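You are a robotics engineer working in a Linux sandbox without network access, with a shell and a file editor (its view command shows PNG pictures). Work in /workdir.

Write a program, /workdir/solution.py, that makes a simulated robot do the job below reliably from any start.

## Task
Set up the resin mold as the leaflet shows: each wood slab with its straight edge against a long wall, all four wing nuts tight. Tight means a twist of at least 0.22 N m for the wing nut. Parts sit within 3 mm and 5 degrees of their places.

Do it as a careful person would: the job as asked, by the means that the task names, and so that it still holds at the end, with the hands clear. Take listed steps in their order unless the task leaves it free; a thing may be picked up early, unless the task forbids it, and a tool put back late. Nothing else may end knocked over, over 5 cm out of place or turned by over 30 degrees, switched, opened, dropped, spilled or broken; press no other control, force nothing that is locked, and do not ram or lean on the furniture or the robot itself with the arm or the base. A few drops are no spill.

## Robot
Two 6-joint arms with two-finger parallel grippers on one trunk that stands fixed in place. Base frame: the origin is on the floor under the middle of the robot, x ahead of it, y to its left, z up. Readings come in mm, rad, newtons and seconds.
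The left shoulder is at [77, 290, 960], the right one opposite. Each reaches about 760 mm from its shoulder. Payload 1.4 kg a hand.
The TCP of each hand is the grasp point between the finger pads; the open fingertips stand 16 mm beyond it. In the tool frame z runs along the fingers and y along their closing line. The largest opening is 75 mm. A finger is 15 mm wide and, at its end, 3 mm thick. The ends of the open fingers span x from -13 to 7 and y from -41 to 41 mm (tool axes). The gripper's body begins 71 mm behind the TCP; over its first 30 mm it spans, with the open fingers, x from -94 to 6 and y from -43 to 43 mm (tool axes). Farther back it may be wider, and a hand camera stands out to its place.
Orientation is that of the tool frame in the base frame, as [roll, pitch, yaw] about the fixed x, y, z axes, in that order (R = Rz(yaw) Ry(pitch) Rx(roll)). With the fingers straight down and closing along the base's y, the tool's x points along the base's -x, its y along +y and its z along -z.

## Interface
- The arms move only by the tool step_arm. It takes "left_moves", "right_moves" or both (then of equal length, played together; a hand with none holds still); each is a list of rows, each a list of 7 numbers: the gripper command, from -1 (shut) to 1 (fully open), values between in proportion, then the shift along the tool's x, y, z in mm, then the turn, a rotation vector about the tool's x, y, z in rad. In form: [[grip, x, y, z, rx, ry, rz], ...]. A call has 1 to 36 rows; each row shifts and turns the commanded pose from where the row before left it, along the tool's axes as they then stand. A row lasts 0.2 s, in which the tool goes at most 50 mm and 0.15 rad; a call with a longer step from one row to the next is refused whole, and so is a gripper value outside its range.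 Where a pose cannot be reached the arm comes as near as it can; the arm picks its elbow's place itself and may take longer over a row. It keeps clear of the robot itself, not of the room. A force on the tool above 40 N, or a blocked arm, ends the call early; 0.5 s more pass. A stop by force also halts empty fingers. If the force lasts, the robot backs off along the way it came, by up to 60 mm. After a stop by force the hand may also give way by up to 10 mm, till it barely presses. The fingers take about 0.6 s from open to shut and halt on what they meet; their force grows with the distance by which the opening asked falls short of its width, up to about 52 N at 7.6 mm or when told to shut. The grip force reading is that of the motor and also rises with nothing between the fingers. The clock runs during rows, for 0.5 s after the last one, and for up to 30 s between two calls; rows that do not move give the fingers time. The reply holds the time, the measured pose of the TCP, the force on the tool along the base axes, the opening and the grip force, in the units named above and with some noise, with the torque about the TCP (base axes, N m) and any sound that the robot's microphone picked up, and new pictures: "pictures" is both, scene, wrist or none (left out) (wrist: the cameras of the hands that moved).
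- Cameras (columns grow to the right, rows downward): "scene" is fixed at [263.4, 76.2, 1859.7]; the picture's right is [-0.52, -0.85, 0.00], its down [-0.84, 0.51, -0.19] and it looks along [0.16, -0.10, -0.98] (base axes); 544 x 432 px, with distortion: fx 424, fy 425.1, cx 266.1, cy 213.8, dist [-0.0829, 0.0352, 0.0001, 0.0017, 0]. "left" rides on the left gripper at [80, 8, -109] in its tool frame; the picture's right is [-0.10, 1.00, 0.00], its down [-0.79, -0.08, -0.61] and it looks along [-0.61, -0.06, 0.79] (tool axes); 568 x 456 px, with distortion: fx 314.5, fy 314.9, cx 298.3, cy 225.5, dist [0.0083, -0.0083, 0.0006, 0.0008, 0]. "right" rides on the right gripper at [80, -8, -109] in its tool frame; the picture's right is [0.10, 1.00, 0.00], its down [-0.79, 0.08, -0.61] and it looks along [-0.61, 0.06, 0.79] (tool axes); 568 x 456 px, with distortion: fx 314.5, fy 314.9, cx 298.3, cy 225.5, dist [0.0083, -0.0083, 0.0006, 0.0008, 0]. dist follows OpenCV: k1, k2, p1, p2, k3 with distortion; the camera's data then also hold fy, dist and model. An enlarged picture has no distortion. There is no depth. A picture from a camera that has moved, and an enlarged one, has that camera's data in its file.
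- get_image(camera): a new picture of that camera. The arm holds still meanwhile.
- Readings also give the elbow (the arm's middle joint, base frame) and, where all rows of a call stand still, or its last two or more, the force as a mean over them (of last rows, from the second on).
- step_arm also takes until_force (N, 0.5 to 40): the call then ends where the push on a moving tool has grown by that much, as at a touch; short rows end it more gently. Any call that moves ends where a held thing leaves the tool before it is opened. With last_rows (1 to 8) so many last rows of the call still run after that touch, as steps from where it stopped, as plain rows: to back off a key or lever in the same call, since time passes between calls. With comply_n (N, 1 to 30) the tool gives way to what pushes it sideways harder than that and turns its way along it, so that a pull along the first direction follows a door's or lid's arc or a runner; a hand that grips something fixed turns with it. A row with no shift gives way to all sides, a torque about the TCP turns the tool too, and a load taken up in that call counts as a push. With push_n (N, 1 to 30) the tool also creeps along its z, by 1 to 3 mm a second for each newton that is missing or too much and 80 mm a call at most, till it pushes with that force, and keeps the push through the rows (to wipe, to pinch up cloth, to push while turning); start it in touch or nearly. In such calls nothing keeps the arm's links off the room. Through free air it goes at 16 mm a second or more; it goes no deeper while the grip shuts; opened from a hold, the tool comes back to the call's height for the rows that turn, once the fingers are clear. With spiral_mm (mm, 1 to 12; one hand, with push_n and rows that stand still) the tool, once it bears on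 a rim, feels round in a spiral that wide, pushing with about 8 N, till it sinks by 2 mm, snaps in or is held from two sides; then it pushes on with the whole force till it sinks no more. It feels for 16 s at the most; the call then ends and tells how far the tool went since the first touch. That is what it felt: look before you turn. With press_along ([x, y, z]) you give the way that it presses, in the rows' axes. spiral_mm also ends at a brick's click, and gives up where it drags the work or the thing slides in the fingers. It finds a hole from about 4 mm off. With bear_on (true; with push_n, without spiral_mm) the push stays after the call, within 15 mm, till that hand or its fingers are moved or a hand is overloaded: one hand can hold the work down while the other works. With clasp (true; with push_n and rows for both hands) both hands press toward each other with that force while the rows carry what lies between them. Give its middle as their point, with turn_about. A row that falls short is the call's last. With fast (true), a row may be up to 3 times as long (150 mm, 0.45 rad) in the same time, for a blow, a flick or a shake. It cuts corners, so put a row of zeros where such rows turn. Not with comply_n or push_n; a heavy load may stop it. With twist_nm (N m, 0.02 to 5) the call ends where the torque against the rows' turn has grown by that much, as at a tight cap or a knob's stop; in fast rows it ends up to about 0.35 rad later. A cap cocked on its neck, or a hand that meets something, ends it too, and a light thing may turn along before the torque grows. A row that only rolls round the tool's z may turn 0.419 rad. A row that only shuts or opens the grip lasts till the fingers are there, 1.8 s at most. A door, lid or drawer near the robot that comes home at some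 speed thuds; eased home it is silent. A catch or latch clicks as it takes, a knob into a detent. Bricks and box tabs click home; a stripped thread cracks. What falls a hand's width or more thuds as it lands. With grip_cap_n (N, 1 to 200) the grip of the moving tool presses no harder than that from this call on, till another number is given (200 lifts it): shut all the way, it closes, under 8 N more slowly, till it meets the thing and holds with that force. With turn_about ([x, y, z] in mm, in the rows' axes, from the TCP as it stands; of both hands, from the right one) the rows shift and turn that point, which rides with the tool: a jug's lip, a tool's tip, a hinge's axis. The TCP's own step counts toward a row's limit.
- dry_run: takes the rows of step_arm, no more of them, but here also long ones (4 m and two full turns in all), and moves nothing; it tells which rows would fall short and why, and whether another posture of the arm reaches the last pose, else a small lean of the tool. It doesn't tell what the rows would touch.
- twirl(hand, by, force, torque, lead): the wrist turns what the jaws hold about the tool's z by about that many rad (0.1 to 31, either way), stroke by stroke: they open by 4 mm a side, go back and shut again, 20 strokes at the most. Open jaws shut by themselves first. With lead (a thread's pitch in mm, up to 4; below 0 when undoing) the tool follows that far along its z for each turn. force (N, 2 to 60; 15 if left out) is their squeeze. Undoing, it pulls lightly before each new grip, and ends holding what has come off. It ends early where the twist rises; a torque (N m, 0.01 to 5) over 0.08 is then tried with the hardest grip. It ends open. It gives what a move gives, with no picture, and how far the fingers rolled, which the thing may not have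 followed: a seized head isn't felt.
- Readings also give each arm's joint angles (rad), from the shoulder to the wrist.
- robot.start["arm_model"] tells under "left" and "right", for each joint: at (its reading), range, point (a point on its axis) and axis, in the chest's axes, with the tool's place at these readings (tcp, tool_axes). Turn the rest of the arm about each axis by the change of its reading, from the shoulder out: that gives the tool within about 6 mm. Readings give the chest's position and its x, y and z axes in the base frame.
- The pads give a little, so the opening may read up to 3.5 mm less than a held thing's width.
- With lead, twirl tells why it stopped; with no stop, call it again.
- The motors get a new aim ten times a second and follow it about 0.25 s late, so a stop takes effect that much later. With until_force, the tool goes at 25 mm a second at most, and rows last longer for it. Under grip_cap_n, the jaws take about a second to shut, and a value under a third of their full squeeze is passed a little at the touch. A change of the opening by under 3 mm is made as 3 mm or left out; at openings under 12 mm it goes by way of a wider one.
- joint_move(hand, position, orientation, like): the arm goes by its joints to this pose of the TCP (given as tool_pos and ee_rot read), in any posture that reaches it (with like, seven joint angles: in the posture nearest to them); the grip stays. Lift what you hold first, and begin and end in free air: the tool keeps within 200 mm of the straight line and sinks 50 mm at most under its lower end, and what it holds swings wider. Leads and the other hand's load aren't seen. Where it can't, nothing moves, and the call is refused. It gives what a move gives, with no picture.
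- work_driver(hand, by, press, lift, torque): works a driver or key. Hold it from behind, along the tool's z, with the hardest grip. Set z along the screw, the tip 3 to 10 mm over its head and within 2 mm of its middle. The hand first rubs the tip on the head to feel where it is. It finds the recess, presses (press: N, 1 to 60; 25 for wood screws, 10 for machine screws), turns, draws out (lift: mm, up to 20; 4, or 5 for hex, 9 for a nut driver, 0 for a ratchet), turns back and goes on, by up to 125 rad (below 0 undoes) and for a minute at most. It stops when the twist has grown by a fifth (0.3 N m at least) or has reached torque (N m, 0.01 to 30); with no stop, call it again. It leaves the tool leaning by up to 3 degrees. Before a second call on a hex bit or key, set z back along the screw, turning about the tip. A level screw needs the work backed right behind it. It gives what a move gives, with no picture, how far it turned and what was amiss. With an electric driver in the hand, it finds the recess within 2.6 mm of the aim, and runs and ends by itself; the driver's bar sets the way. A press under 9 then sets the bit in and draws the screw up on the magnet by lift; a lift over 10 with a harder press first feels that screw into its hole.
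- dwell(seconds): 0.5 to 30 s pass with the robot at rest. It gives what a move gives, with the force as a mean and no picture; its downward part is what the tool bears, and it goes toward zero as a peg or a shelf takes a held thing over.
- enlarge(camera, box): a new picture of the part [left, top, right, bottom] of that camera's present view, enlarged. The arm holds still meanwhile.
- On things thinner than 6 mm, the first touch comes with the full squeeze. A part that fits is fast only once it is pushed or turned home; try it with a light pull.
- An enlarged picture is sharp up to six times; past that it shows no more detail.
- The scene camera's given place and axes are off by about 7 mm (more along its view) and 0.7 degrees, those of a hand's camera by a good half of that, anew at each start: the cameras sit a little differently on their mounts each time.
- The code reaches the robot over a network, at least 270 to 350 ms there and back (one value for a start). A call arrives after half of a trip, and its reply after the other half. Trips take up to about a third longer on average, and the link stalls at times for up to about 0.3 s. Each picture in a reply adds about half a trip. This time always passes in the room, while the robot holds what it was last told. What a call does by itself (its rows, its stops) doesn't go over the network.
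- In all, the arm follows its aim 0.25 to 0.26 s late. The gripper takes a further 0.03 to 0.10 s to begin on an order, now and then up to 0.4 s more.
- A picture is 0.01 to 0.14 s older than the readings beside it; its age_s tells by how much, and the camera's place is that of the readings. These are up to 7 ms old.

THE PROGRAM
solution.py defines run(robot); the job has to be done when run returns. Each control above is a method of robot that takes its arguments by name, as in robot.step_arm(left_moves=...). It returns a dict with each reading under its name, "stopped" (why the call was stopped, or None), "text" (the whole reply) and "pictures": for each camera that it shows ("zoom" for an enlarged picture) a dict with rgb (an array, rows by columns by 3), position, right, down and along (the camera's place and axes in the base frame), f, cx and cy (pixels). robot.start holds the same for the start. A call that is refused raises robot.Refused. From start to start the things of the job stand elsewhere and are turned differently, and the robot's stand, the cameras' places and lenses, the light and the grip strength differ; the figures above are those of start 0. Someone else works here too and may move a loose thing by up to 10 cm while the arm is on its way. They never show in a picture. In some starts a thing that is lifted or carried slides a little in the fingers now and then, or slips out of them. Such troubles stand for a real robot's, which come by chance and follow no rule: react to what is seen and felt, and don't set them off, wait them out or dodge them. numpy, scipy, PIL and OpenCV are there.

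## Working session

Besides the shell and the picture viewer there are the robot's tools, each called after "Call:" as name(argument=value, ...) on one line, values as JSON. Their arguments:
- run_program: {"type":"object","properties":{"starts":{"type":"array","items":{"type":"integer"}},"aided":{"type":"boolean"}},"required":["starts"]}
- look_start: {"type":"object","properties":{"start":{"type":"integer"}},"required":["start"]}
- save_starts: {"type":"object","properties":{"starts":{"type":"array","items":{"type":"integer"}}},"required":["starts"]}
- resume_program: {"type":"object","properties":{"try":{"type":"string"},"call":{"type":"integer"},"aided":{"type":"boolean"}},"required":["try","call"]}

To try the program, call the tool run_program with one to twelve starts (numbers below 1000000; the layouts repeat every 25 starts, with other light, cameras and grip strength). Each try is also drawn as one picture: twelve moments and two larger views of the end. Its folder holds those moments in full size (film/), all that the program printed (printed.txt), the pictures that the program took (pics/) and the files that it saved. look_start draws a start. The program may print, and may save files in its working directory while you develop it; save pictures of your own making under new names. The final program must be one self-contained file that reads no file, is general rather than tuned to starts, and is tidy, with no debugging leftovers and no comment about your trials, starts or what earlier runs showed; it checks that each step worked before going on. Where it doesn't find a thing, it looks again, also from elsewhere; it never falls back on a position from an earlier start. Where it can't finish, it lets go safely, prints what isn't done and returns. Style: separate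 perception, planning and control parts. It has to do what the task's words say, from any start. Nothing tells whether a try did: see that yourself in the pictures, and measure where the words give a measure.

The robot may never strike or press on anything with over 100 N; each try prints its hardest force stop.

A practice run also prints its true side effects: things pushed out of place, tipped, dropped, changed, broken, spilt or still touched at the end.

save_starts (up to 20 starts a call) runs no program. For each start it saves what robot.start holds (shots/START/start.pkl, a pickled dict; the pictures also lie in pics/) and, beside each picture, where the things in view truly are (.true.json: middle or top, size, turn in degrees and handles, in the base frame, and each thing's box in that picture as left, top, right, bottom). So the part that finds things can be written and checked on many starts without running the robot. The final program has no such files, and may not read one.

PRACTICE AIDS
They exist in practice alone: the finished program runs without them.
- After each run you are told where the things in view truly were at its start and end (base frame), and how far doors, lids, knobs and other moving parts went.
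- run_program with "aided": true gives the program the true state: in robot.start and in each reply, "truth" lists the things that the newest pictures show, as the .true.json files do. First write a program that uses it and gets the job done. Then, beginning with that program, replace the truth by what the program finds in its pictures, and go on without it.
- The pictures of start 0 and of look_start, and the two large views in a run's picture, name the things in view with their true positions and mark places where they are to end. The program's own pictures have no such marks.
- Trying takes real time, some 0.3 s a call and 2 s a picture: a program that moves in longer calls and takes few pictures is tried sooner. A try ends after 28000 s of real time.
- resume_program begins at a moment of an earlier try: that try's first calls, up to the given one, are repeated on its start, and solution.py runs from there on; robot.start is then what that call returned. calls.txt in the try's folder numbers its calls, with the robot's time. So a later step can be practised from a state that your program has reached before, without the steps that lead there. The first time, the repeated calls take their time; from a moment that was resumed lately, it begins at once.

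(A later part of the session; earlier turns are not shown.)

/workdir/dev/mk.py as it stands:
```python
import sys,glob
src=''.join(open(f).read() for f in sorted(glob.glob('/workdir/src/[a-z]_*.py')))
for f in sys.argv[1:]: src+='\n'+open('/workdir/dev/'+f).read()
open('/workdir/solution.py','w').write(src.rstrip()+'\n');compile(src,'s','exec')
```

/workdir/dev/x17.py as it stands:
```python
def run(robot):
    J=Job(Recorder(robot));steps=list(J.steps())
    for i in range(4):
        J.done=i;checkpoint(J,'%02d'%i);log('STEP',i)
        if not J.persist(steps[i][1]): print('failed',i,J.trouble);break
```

View /workdir/view/m6.png

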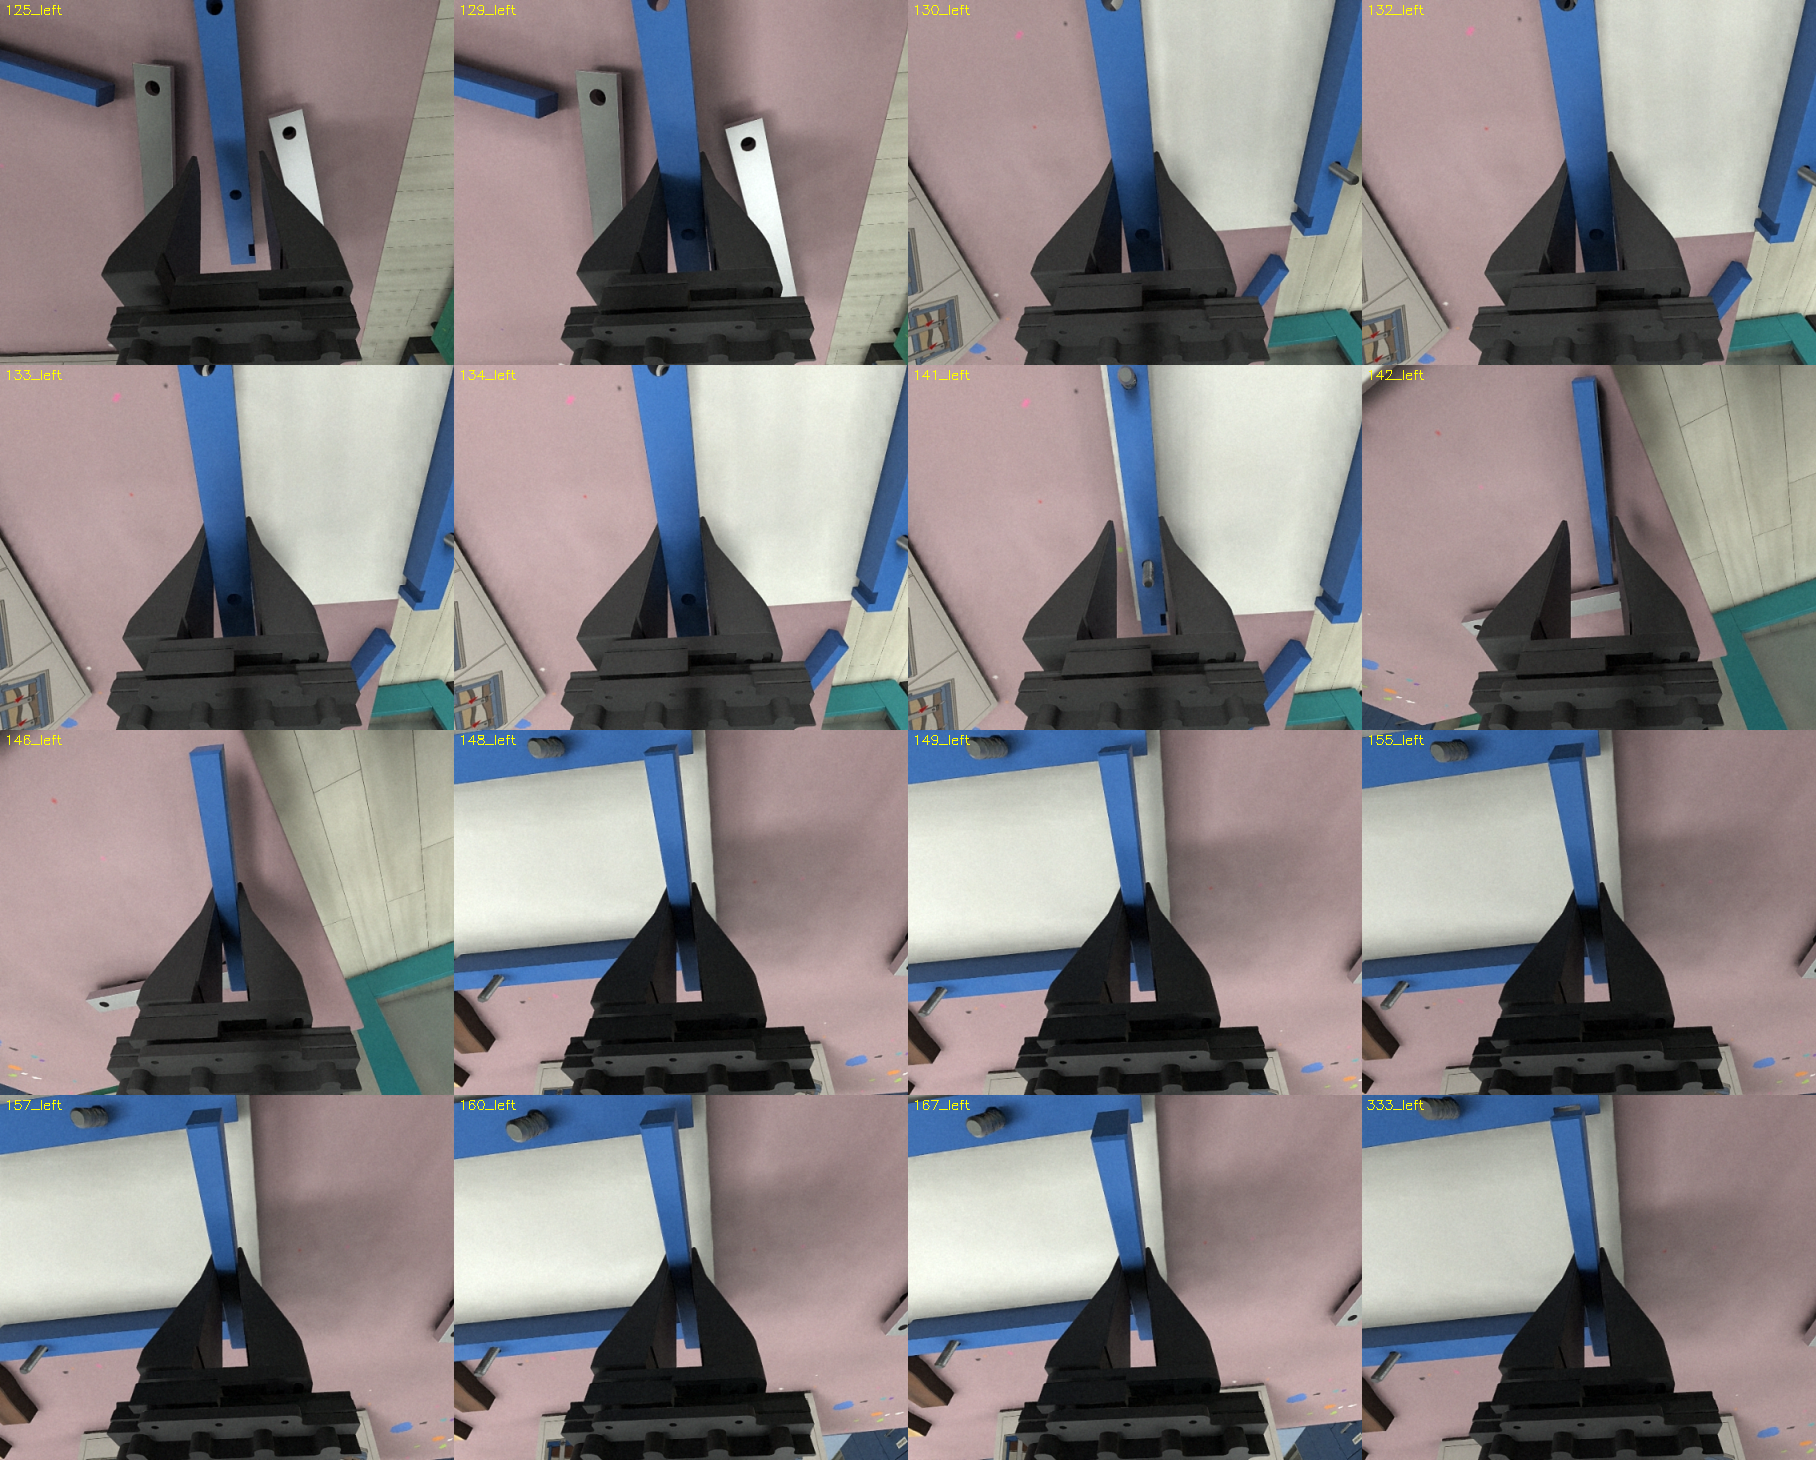

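```bash
cd /workdir; sed -i 's/range(4)/range(5)/' dev/x17.py; python dev/mk.py dbg.py x17.py
```

```text
(no output)
```

Call:
run_program(starts=[179])

```text
start 179: the program ran to its end; ended at 2697 s after 613 calls; force stops 0; side effects: none; picture: runs/063_start179/film.png
truly, at the start (base frame, mm): long mold wall middle [518.0, 209.0, 753.0], turned 0.0 degrees; short mold wall middle [398.0, 74.0, 753.0], turned 4.0 degrees; walnut slab middle [546.0, -195.0, 749.0], turned 0.0 degrees; clamp bar middle [484.0, 349.0, 749.0], turned 79.0 degrees; long mold wall middle [529.0, 269.0, 753.0], turned 1.0 degrees; short mold wall middle [387.0, -128.0, 753.0], turned 0.0 degrees; maple slab middle [635.0, -285.0, 749.0], turned -4.0 degrees; clamp bar middle [521.0, 470.0, 749.0], turned -78.0 degrees; wing nut middle [446.0, -365.0, 750.0], turned 39.0 degrees; wing nut middle [535.0, -408.0, 750.0], turned -127.0 degrees; wing nut middle [564.0, -478.0, 750.0], turned 42.0 degrees; wing nut middle [721.0, -404.0, 750.0], turned 26.0 degrees; mold base middle [570.0, 0.0, 772.0], turned -90.0 degrees
truly, at the end (base frame, mm): long mold wall middle [503.0, -5.0, 768.0], turned 88.0 degrees; short mold wall middle [128.0, 141.0, 52.0], turned -8.0 degrees; walnut slab middle [546.0, -195.0, 749.0], turned 0.0 degrees; clamp bar middle [484.0, 349.0, 749.0], turned 79.0 degrees; long mold wall middle [342.0, -2.0, 768.0], turned -91.0 degrees; short mold wall middle [424.0, 112.0, 768.0], turned -91.0 degrees; maple slab middle [635.0, -285.0, 749.0], turned -4.0 degrees; clamp bar middle [521.0, 470.0, 749.0], turned -78.0 degrees; wing nut middle [446.0, -365.0, 750.0], turned 39.0 degrees; wing nut middle [535.0, -408.0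, 750.0], turned -127.0 degrees; wing nut middle [564.0, -478.0, 750.0], turned 42.0 degrees; wing nut middle [721.0, -404.0, 750.0], turned 26.0 degrees
failed 4 no loose short wall was found
```

```bash
cd /workdir; cp dev/final_058.py solution.py; sed -n '/STEP 2/,$p' runs/063_start179/log.txt | grep -v -E " try |tow|torque grew" | cut -c1-150 | head -190
```

```text
 42 STEP 2
 42 plan short wall right False 2.5 [ 388.9 -129. ] [ 408. -240.]
 43    look r 486 0.95 
 46   over [ 0.   0.6 -0.9  0.  -0.2  0.2]
 47   lower [-0.6 -1.3 -0.7 -0.1  0.  -0. ]
 48   shut 11.2 12.0 [0. 0. 0.]
 49    look r 452 0.99 
 49   held [ 0.7  0.1  0.2 -0.3  0.2  0.4]
 50    text: stopped in row 4 (right hand): the held thing left the tool; the commanded pose is now the measured one
 50 MISHAP the right arm was stopped: stopped in row 4 (right hand): the held thing left the tool; the commanded pose is now the measured one
 51   ALERT dropped short wall [ 392.4 -153.7  774.9]
 60    found short wall True 1.00 [ 384.1 -132.4    0.    -0.    -0.    88. ] False
 60 survey lost []
 60 plan short wall right False 2.4 [ 384.  -132.5] [ 408. -240.]
 61    look r 524 0.95 
 62   over [ 0.3  0.9  0.6  0.1 -0.1 -0.2]
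 63   lower [ 0.6 -0.1 -0.6 -0.  -0.   0.1]
 64   shut 11.2 12.0 [0. 0. 0.]
 65    look r 484 0.98 
 65   held [-0.7  0.1 -0.  -0.4 -0.1 -0. ]
 66    look r 504 0.92 
 68   down [-1.9 -0.  -1.1  0.   0.2 -0. ]
 71    look r 567 0.88 
 71 plan short wall left False 2.8 [400.5  72.9] [386. 260.]
 73    look l 721 0.94 
 74   over [-0.2 -1.  -0.1 -0.   0.2 -0.1]
 75   lower [ 3.2 -1.5  2.5 -0.6 -0.7  0.4]
 76   shut 11.2 12.0 [  0.   0. 180.]
 77    look l 608 0.99 
 77   held [-2.5 -0.2 -2.3  0.4 -1.2  0.1]
 78    text: stopped in row 6 (left hand): the held thing left the tool; the commanded pose is now the measured one
 78 MISHAP the left arm was stopped: stopped in row 6 (left hand): the held thing left the tool; the commanded pose is now the measured one
 79    text: heard: thud
 79   ALERT dropped short wall [331.  121.5 818.8]
 88 survey lost ['short wall']
 89    look r 558 0.90 
 92   over [-2.1 -1.4 -2.3 -0.3  0.6 -0. ]
 93   lower [ 1.5  0.4 -2.1  0.1 -0.1  0.3]
101    look r 374 0.59 lon 115 0.12
103    look r 378 0.56 lon 116 0.03
109 survey lost ['short wall']
110    look l 676 0.83 mol 200 0.57
112   over [ 0.4 -0.4  0.3 -0.2 -0.3  0.1]
113   lower [ 0.   0.7 -0.6 -0.3 -0.2 -0.1]
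117    look l 663 0.85 mol 201 0.65
123 survey lost ['short wall']
128 survey lost ['short wall']
129    look l 707 0.98 
130    look l 672 1.00 
131    look l 277 1.00 
132    look l 0 0.00 
133    look l 325 0.98 
134    look l 387 0.99 
135    look l 216 1.00 
136    look l 59 1.00 
138    look r 644 0.96 
139    look r 732 0.96 
140    look r 227 0.96 
141    look r 0 0.00 
142    look r 337 0.93 
143    look r 351 0.98 lon 10 0.40
144    look r 194 1.00 
145    look r 0 0.00 
145 plan long wall left False 3.7 [520.8 207. ] [452. 235.]
147    look l 507 0.99 
148   over [ 1.  -0.6  0.6 -0.1 -0.1 -0.2]
149   lower [ 1.9  0.3  0.9 -0.1 -0.   0.3]
150   shut 21.6 21.6 [  0. -10.   0.]
151    look l 443 0.99 
151   held [-2.1 -0.1 -0.7 -0.1 -0.1 -0.1]
152    look l 562 1.00 
154   down [-2.7  0.8 -0.7  0.3  0.3  0.1]
157    look l 628 1.00 
163 survey lost ['short wall']
168 survey lost ['short wall']
169    look l 622 0.99 
170    look l 674 1.00 
171    look l 307 1.00 
172    look l 0 0.00 
173    look l 346 0.98 
174    look l 445 0.98 
175    look l 230 1.00 
176    look l 56 1.00 
178    look r 640 0.96 
179    look r 725 0.96 
180    look r 240 0.95 
181    look r 0 0.00 
182    look r 331 0.92 
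183    look r 347 1.00 
184    look r 193 1.00 
185    look r 0 0.00 
185 plan long wall left True 1.2 [449.8 236.3] [505.   -7.1]
187    look l 637 1.00 
189   over [-0.3 -0.3  0.8 -0.3  0.   0.3]
190   lower [ 1.5 -1.4  1.1 -0.1 -0.5 -0.1]
191   shut 21.6 21.6 [ 0. 11.  0.]
192    look l 527 0.96 
192   held [-1.3 -0.  -2.4  0.  -0.1 -0. ]
193    look l 355 0.86 
194    look l 316 0.91 
194   line [ 1.8  2.3 -0.5  0.2  0.4 -0.3]
195    look l 312 0.91 
195   line [ 1.3  1.  -0.2  0.   0.2  0.2]
196    look l 312 0.90 
196   line [ 1.1  0.7  0.9 -0.  -0.2 -0. ]
197   work [  3.2  -0.4 -12.3   0.3  -1.1   0.2]
198   home [ 0.5  0.   2.9  0.6  0.6 -0.3]
199   home [ 0.4  0.1  1.4  0.2  0.4 -0.2]
202    look l 391 0.96 
202   mounted long wall [-0.  -0.4  0.   0.   0.  -0.1] 175.9 1.0 1.0
202 checkpoint 03
202 STEP 3
208 survey lost ['short wall']
213 survey lost ['short wall']
214    look l 676 0.98 
215    look l 500 1.00 
216    look l 274 1.00 
217    look l 0 0.00 
218    look l 181 0.99 
219    look l 314 0.99 
220    look l 55 1.00 
221    look l 62 1.00 
223    look r 632 0.96 
224    look r 775 0.97 
225    look r 236 0.93 
226    look r 0 0.00 
227    look r 335 0.94 
228    look r 345 0.99 
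229    look r 193 1.00 
230    look r 0 0.00 
230 plan short wall right True 1.4 [ 404.1 -239.6] [426.7 110.9]
231    look r 721 0.91 
232   over [ 0.1  0.5 -1.3 -0.3 -0.1  0.2]
233   lower [-0.2  0.6 -0.8  0.2  0.1 -0.2]
234   shut 11.2 12.0 [  0. -28.   0.]
235    look r 700 0.94 
235   held [-0.7  0.2  1.5 -0.5 -0.   0.4]
236    look r 393 0.96 
237    look r 409 0.95 
237   line [ 0.   1.1  0.9 -0.1  0.3  0.3]
238   work [-3.6  0.2 -5.4  0.   0.5  0.3]
239   home [-1.7  0.4 11.8  0.1  0.2  0.3]
240   home [ 1.1  1.1  4.7 -0.2 -1.2 -0.3]
241   home [-1.2  0.1 -3.6 -0.8 -0.7  0.1]
244    look r 462 0.97 
244   mounted short wall [ 0.  -0.4 -0.   0.  -0.   0.4] 135.6 1.0 0
244 checkpoint 04
244 STEP 4
250 survey lost ['short wall']
255 survey lost ['short wall']
256    look l 737 0.98 
257    look l 638 1.00 
258    look l 275 1.00 
259    look l 0 0.00 
260    look l 188 0.99 
261    look l 312 0.99 
262    look l 57 1.00 
263    look l 58 1.00 
265    look r 662 0.96 
266    look r 692 0.96 
267    look r 238 0.93 
268    look r 0 0.00 
269    look r 236 0.97 
270    look r 236 0.98 
271    look r 49 1.00 
272    look r 0 0.00 
272 MISHAP no loose short wall was found
281 survey lost ['short wall']
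286 survey lost ['short wall']
287    look l 738 0.98 
288    look l 633 1.00 
289    look l 275 1.00 
290    look l 0 0.00 
291    look l 179 0.99 
292    look l 316 0.99 
293    look l 56 1.00 
294    look l 59 1.00 
296    look r 655 0.96 
297    look r 689 0.97 
298    look r 228 0.94 
299    look r 0 0.00 
300    look r 243 0.97 
301    look r 242 0.97 
302    look r 48 1.00 
303    look r 0 0.00 
303 MISHAP no loose short wall was found
312 survey lost ['short wall']
317 survey lost ['short wall']
318    look l 731 0.98 
319    look l 629 1.00 
```

```bash
cd /workdir; cat src/f_planning.py
```

```text
# ======================================================================================
# Planning
# ======================================================================================
MOST_STRETCH, MOST_PITCH = 513.0, 1.5
BANK = 0.6  # the share of a lying nut's roll by which the hand tilts, so that the wing tips do not skid on the pads
OVERHANG = 13.0  # how far the base may stand out over the table's edge, with its feet still on the table


def hanging(hand, point, lean=0.0, roll=0.0):
    """The tool pointing down at a point; at no roll its camera is toward the arm's foot, and it leans that way."""
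    azimuth = np.arctan2(*(np.asarray(point) - hand.foot[:3, 3])[1::-1])
    return pose(rot_z(azimuth) @ rot_y(-lean) @ rot_z(roll) @ DOWN, point)


def strain(hand, tool):
    """How near the arm's limits the pose is: 0 is easy, infinite is beyond them."""
    true_joints, stretch = hand.true_joints(tool)
    joints = hand.readings(true_joints)
    room = min(*(joints - JOINT_LIMITS[0]), *(JOINT_LIMITS[1] - joints), MOST_PITCH - true_joints[3])
    if stretch > MOST_STRETCH or room < 0.05:
        return np.inf
    return max(0, (stretch - 470) / 30) ** 2 + max(0, (0.2 - room) / 0.12) ** 2


def drawn_in(hand, tool, radius=np.inf):
    """The pose, moved toward the arm's foot till it is within the radius and within reach."""
    way = (tool[:3, 3] - hand.foot[:3, 3]) * [1, 1, 0]
    for distance in np.arange(min(radius, norm(way)), 180, -4):
        nearer = shifted(tool, way * (distance / norm(way) - 1))
        if strain(hand, nearer) < np.inf:
            return nearer
    return None


def parking_pose(hand, eye):
    """A folded pose, out to the arm's own side, that hides least of the work area from the eye."""
    spots = np.array([(x, y, TABLE_HEIGHT) for x in range(300, 700, 40) for y in range(-500, 700, 40)], float)
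    rays = (spots - eye) / norm(spots - eye, axis=1, keepdims=True)
    options = []
    for azimuth, height in itertools.product(rad(np.arange(15, 101, 17)), (930, 1010)):
        way = np.sign(hand.foot[1, 3]) * azimuth
        tool = hanging(hand, (*(hand.foot[:2, 3] + 200 * np.array([np.cos(way), np.sin(way)])), height))
        joints = apply(hand.foot, arm_chain(hand.joints_for(tool))[0])
        links = along_line([*joints[1:5], tool[:3, 3]], 30)[0] - eye
        hidden_share = (norm(np.cross(links[:, None], rays), axis=2).min(axis=0) < 60).mean()
        options.append((hidden_share + 0.01 * abs(azimuth - 1) + strain(hand, tool), tool))
    return cheapest(options)


def lookouts(hand):
    """Poses from which the hand's camera sees, by turns, all of the table that the arm can reach."""
    for (radius, lean), azimuth in itertools.product(((390, 5), (240, -10)), rad([-40, -5, 30, 65])):
        way = np.sign(hand.foot[1, 3]) * azimuth
        point = (*(hand.foot[:2, 3] + radius * np.array([np.cos(way), np.sin(way)])), TABLE_HEIGHT + 190)
        yield hanging(hand, point, rad(lean))


def hover(hand, relief, points, tool, least):
    """The lowest pose over the given one in which the points, in the tool's axes, are well clear."""
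    for height in np.arange(least, 200, 10):
        above = drawn_in(hand, raised(tool, height))
        if above is not None and relief.clearance(apply(above, points), 12) > 10:
            return above
    return None


def route(hand, relief, points, goal):
    """Joint readings that lead from where the hand is to the goal, with the points clear of everything."""
    first, last = hand.joints, hand.joints_for(goal)
    ends = [hand.pose, goal]
    tight = [min(10, relief.clearance(apply(end, points), 12)) for end in ends]
    ways = [[]]
    for height, radius in itertools.product((80, 100, 120, 145, 180), (np.inf, 420, 320)):
        vias = [drawn_in(hand, raised(end, max(0, relief.level + height - end[2, 3])), radius) for end in ends]
        if all(via is not None for via in vias):
            vias = [hand.joints_for(via) for via in vias]
            ways += [vias[:1], vias[1:], vias]

    def shortfall(way):
        worst = 0.0
        for a, b in zip([first, *way], [*way, last]):
            for joints in np.linspace(a, b, 2 + int(np.abs((b - a) * [30, 20, 20, 15, 15, 8]).max())):
                tool = hand.pose_at(joints)
                wanted = min(25, *(gap - 2 + 0.15 * norm(tool[:3, 3] - end[:3, 3]) for gap, end in zip(tight, ends)))
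                worst = max(worst, wanted - relief.clearance(apply(tool, points), 12))
        return worst

    ways.sort(key=lambda way: np.abs(np.diff([first, *way, last], axis=0)).sum() + 0.1 * len(way))
    free = next((way for way in ways if shortfall(way) == 0), None)
    return [*(min(ways, key=shortfall) if free is None else free), last]


class Grasp:
    """A way to hold a part by its long sides, with the tool leaning about its closing line.

    Only an exact grasp will do for mounting a part, or for standing a lying one up. Short is by how much
    the fingertips stop before a nut's middle, room by how much the fingers open wider than the part.
    Fingers that have shut on the part as they should stand apart by something between the spans.
    """

    def __init__(self, shape, offset, turn, lean, short=0.0, room=16.0):
        (low, high), lying = shape.sides(offset), shape is not shape.kind
        self.shape, self.width = shape, high - low
        self.opening = 52.0 if shape is NUT else self.width + room
        rotation = rot_z(turn) @ rot_y(-lean) @ DOWN
        tips = box((-7, 6), [0], [FINGERTIP]) @ rotation.T
        pinch = rotation[:, 2] * (14 if shape is NUT else 8) + rot_z(turn)[:, 0] * short
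        height = shape.tip_height + short / 2
        self.tool = pose(rotation, (offset - pinch[0], (low + high) / 2 - pinch[1], height - tips[:, 2].min()))
        slope = (shape.sides(offset + 4)[1] - shape.sides(offset - 4)[1]) / 8 if shape.kind in SLAB_PLACES else 0
        self.cost = (offset / 30) ** 2 + (lean / rad(25)) ** 2 + (slope / 0.25) ** 2 + short + 16 - room
        self.exact, self.spans = abs(offset) <= 40 and abs(lean) < rad(36), (self.width - 3.6, self.width + 2.4)
        if lying:
            self.exact &= abs(offset) >= 20 and offset * rotation[0, 2] < 0.1
            self.cost += abs(offset) < 30  # it leaves the other hand less room
        if shape.kind is NUT:
            self.suit_nut(turn, lean, short, lying)

    def suit_nut(self, turn, lean, short, lying):
        """An upright nut is best held by its hub, a lying one along its axis; it is stood up by its wing tips."""
        askew, overlap = abs(wrap(turn, np.pi)), max(NutShape.WING[:, 0].max() * abs(np.cos(turn)), 6) - short
        unsteady = 2 * (np.pi / 2 - askew) if lying else askew
        self.cost += min(2 + 2 * lying, (unsteady / rad(20)) ** 2) + 5 * max(0, 2 - overlap)
        self.exact = askew < rad(1) and lean < rad(50) if lying else askew < rad(16) and lean == 0
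        if lying or not self.exact:
            self.spans = (14 if self.exact else 1.2, self.opening)
        if lying and self.exact:
            bank, axis = BANK * self.shape.roll, flat(0, 0, NutShape.HUB_RADIUS)
            lift = (self.opening / 2 + 3) * abs(np.tan(bank))
            self.tool = axis @ pose(rot_x(bank)) @ inv(axis) @ raised(self.tool, lift)

    def strain(self, hand, frame):
        return strain(hand, frame @ self.tool)

    def misses_feet(self):
        openings = (round(self.width), round(self.opening))
        return all(clearance(self.shape.extras, apply(self.tool, hand_points(opening))) > 4 for opening in openings)

    def fits(self, relief, frame, opening):
        return relief.clearance(apply(frame @ self.tool, hand_points(round(opening))), 2) > 1


@functools.cache
def grasps(shape):
    """The ways to hold a shape, the best first."""
    if shape.kind is NUT:
        leans = [*((lean, 0) for lean in (-22, 0, 15, 30, 40, 47, 53)), (55, 4), (56, 8), (57, 12), (58, 16)]
        ways = [(0 if shape is NUT else 2.5 * np.cos(2 * turn) - 1.5, turn, rad(lean), short)
                for turn in rad(np.arange(0, 360, 15)) for lean, short in leans]
    else:
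        offsets = [offset for offset in range(-60, 61, 10) if abs(offset) < shape.length / 3]
        ends = [side * (shape.length / 2 - inset) for side in (-1, 1) for inset in (12, 35)]
        ways = [*itertools.product(offsets, (0, np.pi), rad([-22, -11, 0, 10, 20, 28, 35, 43])),
                *itertools.product(ends, (0, np.pi), rad([0, 20, 35])),
                *itertools.product(offsets[::2], (0, np.pi), rad([0, 20, 35]), [0], [5])]
    options = sorted((Grasp(shape, *way) for way in ways), key=lambda grasp: grasp.cost)
    return [grasp for grasp in options if shape.kind is not BAR or grasp.misses_feet()]


def holds(arms, relief, frame, candidates, opening=None):
    """The cost of each pair of an arm and a grasp that works on a part at this pose."""
    out = {}
    for grasp in candidates:
        costs = {(arm, grasp): grasp.cost / 2 + grasp.strain(arm.hand, frame) for arm in arms}
        if min(costs.values()) < np.inf and grasp.fits(relief, frame, opening(grasp) if opening else grasp.opening):
            out.update((hold, cost) for hold, cost in costs.items() if cost < np.inf)
    return out


def free_places(world, relief, shape):
    """Places on the table, near the robot, where a part has room all round; its ends may overhang."""
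    out, near, margin = [], world.outline[:, 0].min(), 30 if shape.kind is NUT else 10
    middle = at_height(rectangle(shape.length / 2, shape.width), 0)
    for x, y in itertools.product(np.arange(max(near + 28, 270), 580, 22), np.arange(-540, 700, 25)):
        for yaw in np.arange(0, shape.period - 0.1, np.pi / 8):
            place = flat(x, y, world.level, yaw)
            if (relief.clearance(apply(place, shape.underside), margin) > -1
                    and world.on_table(apply(place, middle)).min() > 14):
                out.append(place)
    return out


def best_few(costs, count):
    """The cheapest holds of each arm and each way round, with their costs."""
    groups = {}
    for arm, grasp in sorted(costs, key=costs.get):
        groups.setdefault((arm, grasp.tool[1, 1] > 0), []).append((arm, grasp))
    kept = [hold for group in groups.values() for hold in group[:count]]
    return {hold: costs[hold] for hold in sorted(kept, key=costs.get)}


class Transfer:
    """One carry of a part: by which arm, in which grasp and to which pose; final unless to a stop on the way."""

    def __init__(self, cost, body, hold, place, final):
        self.cost, self.body, (self.arm, self.grasp), self.place, self.final = cost, body, hold, place, final


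def release_opening(grasp):
    return grasp.opening if grasp.shape.kind is NUT else grasp.width + 6


def plan_stop(relief, body, places, firsts, seconds, best):
    """A carry in one of the first holds to a place from which one of the second goes on, if that beats the best."""
    def first_fit(costs, place):
        for (arm, grasp), cost in costs.items():
            cost += grasp.cost / 2 + grasp.strain(arm.hand, place)
            if cost < np.inf and grasp.fits(relief, place, grasp.opening):
                return cost, (arm, grasp)
        return np.inf, None

    for place in sorted(places, key=lambda place: norm(place[:2, 3] - body.pose[:2, 3])):
        toll = 2 + norm(place[:2, 3] - body.pose[:2, 3]) / 250
        if best and toll + min(firsts.values()) + min(seconds.values(), default=0) > best.cost:
            break
        onward = first_fit(seconds, place)[0] if seconds else 0
        cost, hold = first_fit(firsts, place) if onward < np.inf else (np.inf, None)
        if toll + cost + onward < (best.cost if best else np.inf):
            best = Transfer(toll + cost + onward, body, hold, place, False)
    return best


def plan_transfer(world, arms, body, goals, zones=(), last_arms=None):
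    """The next carry that brings a part toward one of the goals, or just out of the zones; None if there is none."""
    shape, others = body.shape, Relief(world, [body])
    starts = holds(arms, Relief(world), body.pose, grasps(shape))
    exact = [grasp for grasp in grasps(shape) if grasp.exact]
    ends, goal_of = {}, {}
    for goal in goals:
        for (arm, grasp), cost in holds(last_arms or arms, others, goal, exact, release_opening).items():
            cost += grasp.strain(arm.hand, raised(goal, 55)) / 2
            if cost < ends.get((arm, grasp), np.inf):
                ends[arm, grasp], goal_of[arm, grasp] = cost, goal
    plans = [Transfer(starts[hold] + ends[hold], body, hold, goal_of[hold], True) for hold in ends if hold in starts]
    best = min(plans, key=lambda plan: plan.cost, default=None)
    if not starts or (goals and not ends) or (best and best.cost < 4):
        return best
    places = free_places(world, Relief(world, [body], zones), shape)
    places = [place for place in places if apart(place, body.pose) > 20]
    best = (plan_stop(others, body, places, best_few(starts, 8), best_few(ends, 8), best)
            or plan_stop(others, body, places, best_few(starts, 60), best_few(ends, 60), None))
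    if best is None:
        # Two stops are needed: the first one only has to be well away from here.
        places = [place for place in places if apart(place, body.pose) > 120]
        best = plan_stop(others, body, places, best_few(starts, 60), {}, None)
        if best:
            best.cost += 20
    return best


def tipped_up(world, nut, zones):
    """Poses on the free table in which a lying nut is tipped up so far that it drops onto its underside.

    One that leans back on its wings is too far from that for the wrist: it is laid on its side first.
    """
    tipped = pose(rot_y(-(nut.shape.dip or rad(68))) @ rot_x(-BANK * nut.shape.roll))
    tipped = raised(tipped, -min(apply(tipped, solid.corners)[:, 2].min() for solid in nut.shape.extras))
    places = free_places(world, Relief(world, [nut], zones), nut.shape)[::7]
    return [place @ tipped for place in sorted(places, key=lambda place: norm((place - nut.pose)[:2, 3]))]


def meeting_poses(world, giver, shape):
    """Poses of a lying long part, in the air between the arms, with the side to come up toward the other arm."""
    side = SIDE[giver.name]
    meeting = pose(rot_x(-side * np.pi / 4) @ rot_z(np.pi * (side > 0)), (380, 0, world.level + 130))
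    return [meeting @ flat(0, 0, 0, turn) for turn in np.arange(0, 6, shape.period)]


def plan_handover(giver, taker):
    """The grasp in which the taker best takes the giver's lying part by its other two sides."""
    frame, shape, options = giver.load.upright_pose, giver.load.shape.righted, []
    for grasp in grasps(shape):
        tool, points = frame @ grasp.tool, apply(grasp.tool, hand_points(round(grasp.opening)))
        if clearance(hand_solids(round(giver.opening + 10)), apply(inv(giver.pose) @ frame, points)) > 9:
            options.append((grasp.cost + strain(taker.hand, tool) + strain(taker.hand, slid(tool, z=-70)), grasp))
    return cheapest(options)


def plan_rake(world, arms, body):
    """For a long part out of reach: an arm, and the poses between which its open fingers pull the part nearer."""
    relief, others, options = Relief(world), Relief(world, [body]), []
    offsets, leans = np.linspace(-0.4, 0.4, 9), rad([15, 25, 35, 42, 48])
    for arm, side, offset, lean in itertools.product(arms, (-1, 1), offsets, leans):
        rotation = rot_z(side * np.pi / 2) @ rot_y(-lean) @ DOWN
        tip = (offset * body.shape.length, side * (body.shape.width / 2 + 7 + body.shape.height * np.tan(lean)), 4)
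        start = body.pose @ pose(rotation, tip - rotation @ [6, 0, FINGERTIP])
        way = -side * body.pose[:3, 1]
        outward = (start[:3, 3] - arm.hand.foot[:3, 3]) * [1, 1, 0]
        gain, cost = -way @ outward / norm(outward), strain(arm.hand, start) + 8 * offset ** 2 + lean
        if gain < 0.2 or cost == np.inf or relief.clearance(apply(start, hand_points(50)), 2) < 1:
            continue
        for length in (130, 100, 70, 45):
            end, frame = shifted(start, way * length), shifted(body.pose, way * (length - 25))
            if (strain(arm.hand, end) < np.inf and others.clearance(apply(end, hand_points(50)), 2) > 1
                    and world.on_table([frame[:3, 3]])[0] > 50):
                crowded = others.clearance(apply(frame, body.shape.sole), 2) < -1
                options.append((cost - gain * length / 25 + 3 * crowded, (arm, start, end)))
    return cheapest(options)


def plan_nudge(world, arms, slab, x):
    """An arm, and the poses between which its shut fingers push a slab toward its wall at this x of the slab."""
    relief, options = Relief(world), []
    for arm, turn, lean, room in itertools.product(arms, (0, np.pi), rad([-22, -11, 0, 10, 20, 28, 35]), (12, 9)):
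        rotation = rot_z(turn) @ rot_y(-lean) @ DOWN
        tips = box((-7, 6), [0], [FINGERTIP]) @ rotation.T
        edge = slab.shape.sides(x)[1]
        local = pose(rotation, (x - 10 * rotation[0, 2], edge + room, 4 - tips[:, 2].min()))
        start, end = slab.pose @ local, world.base.pose @ SLAB_PLACES[slab.shape] @ shifted(local, [0, 3 - room, 0])
        cost = strain(arm.hand, start) + strain(arm.hand, end) + (lean / rad(25)) ** 2 - room / 10 + 0.5 * arm.parked
        if cost < np.inf and relief.clearance(apply(start, hand_points(0)), 2) > 1:
            options.append((cost, (arm, start, end)))
    return cheapest(options)


def plan_strokes(hand, stud):
    """The strain of half turns round a stud, and the tool's yaw against the stud's axes in their middle."""
    def worst(yaw):
        return max(strain(hand, stud @ flat(0, 0, z, yaw + turn) @ pose(DOWN))
                   for z in (18, 42) for turn in np.linspace(-np.pi / 2, np.pi / 2 + 0.2, 5))

    ahead = yaw_of(inv(stud) @ hanging(hand, stud[:3, 3]) @ pose(DOWN))
    return min((worst(ahead + rad(roll)) + abs(roll + 5) / 200, ahead + rad(roll)) for roll in (-15, -5, 5))


def surround(shape, frame, margin):
    """The corners of a rectangle on the table round a part at this pose."""
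    corners = rectangle(shape.length + 2 * margin, shape.width + 2 * margin)
    return apply(frame, at_height(corners, 0))[:, :2].astype(np.float32)


def swept_zone(start, goal):
    """The outline of the table that the base covers on its way, with room for a finger round its goal."""
    return cv2.convexHull(np.vstack([surround(BASE, start, 3), surround(BASE, goal, 18)]))[:, 0]


def in_zone(world, zone):
    """The loose parts that reach into an outline."""
    return [body for body in world.loose()
            if any(cv2.pointPolygonTest(zone, (float(x), float(y)), False) > 0
                   for x, y, _ in apply(body.pose, body.shape.sole))]


def supported(world, berth, slack=0.0):
    """Whether the base rests safely on the table at this place."""
    corners = BASE.outline + [0, OVERHANG + slack] * (BASE.outline < 0)
    return world.on_table(apply(berth, at_height(corners, 0))).min() > 0


def near_berth(world, y):
    """The place for the base at this y that is as near the arms as the table's edge allows, or None."""
    berths = (flat(x, y, world.level, -np.pi / 2) for x in np.arange(400, 520, 2.0))
    return next((berth for berth in berths if supported(world, berth)), None)


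def screwing_strain(arms, berth):
    """The strain of turning round the hardest of the studs, with the base at this place."""
    return max(min(plan_strokes(arm.hand, berth @ place)[0] for arm in arms) for place in NUT_PLACES)


def screwing_berth(world, arms):
    """The nearest place for the base, along the table's edge, at which an arm can turn round every stud."""
    options = [(1000, world.base.pose)]
    for berth in (near_berth(world, y) for y in np.arange(-320, 321, 20)):
        if berth is not None:
            crowd, way = len(in_zone(world, swept_zone(world.base.pose, berth))), abs(berth - world.base.pose)[1, 3]
            options.append((3 * screwing_strain(arms, berth) + way / 150 + 5 * crowd, berth))
    return cheapest(options)


def plan_retreat(world, arms, body):
    """The nearest place for the base that leaves room for the fingers round a loose part."""
    base, start = world.base, world.base.state
    try:
        for step in sorted(itertools.product(range(-240, 241, 30), (-30, 0, 30)), key=norm)[1:]:
            base.state = slid(start, *step)
            zone = cv2.convexHull(np.vstack([surround(BASE, frame, 0) for frame in (start, base.state)]))
            if (supported(world, base.pose, 5) and not in_zone(world, zone)
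                    and holds(arms, Relief(world), body.pose, grasps(body.shape))):
                return base.pose
        return None
    finally:
        base.state = start


def plan_tow(world, arms, goal):
    """The arm, the mounted part and the grasp on it by which the base is best slid to the goal."""
    relief, options = Relief(world), []
    for handle in world.mounted(BAR) or world.mounted(LONG_WALL):
        for (arm, grasp), cost in holds(arms, relief, handle.pose, grasps(handle.shape)).items():
            lever = abs((handle.state @ grasp.tool)[0, 3]) / 100
            cost += grasp.cost + grasp.strain(arm.hand, goal @ handle.state) + lever
            options.append((cost, (arm, handle, grasp)))
    return cheapest(options)
```

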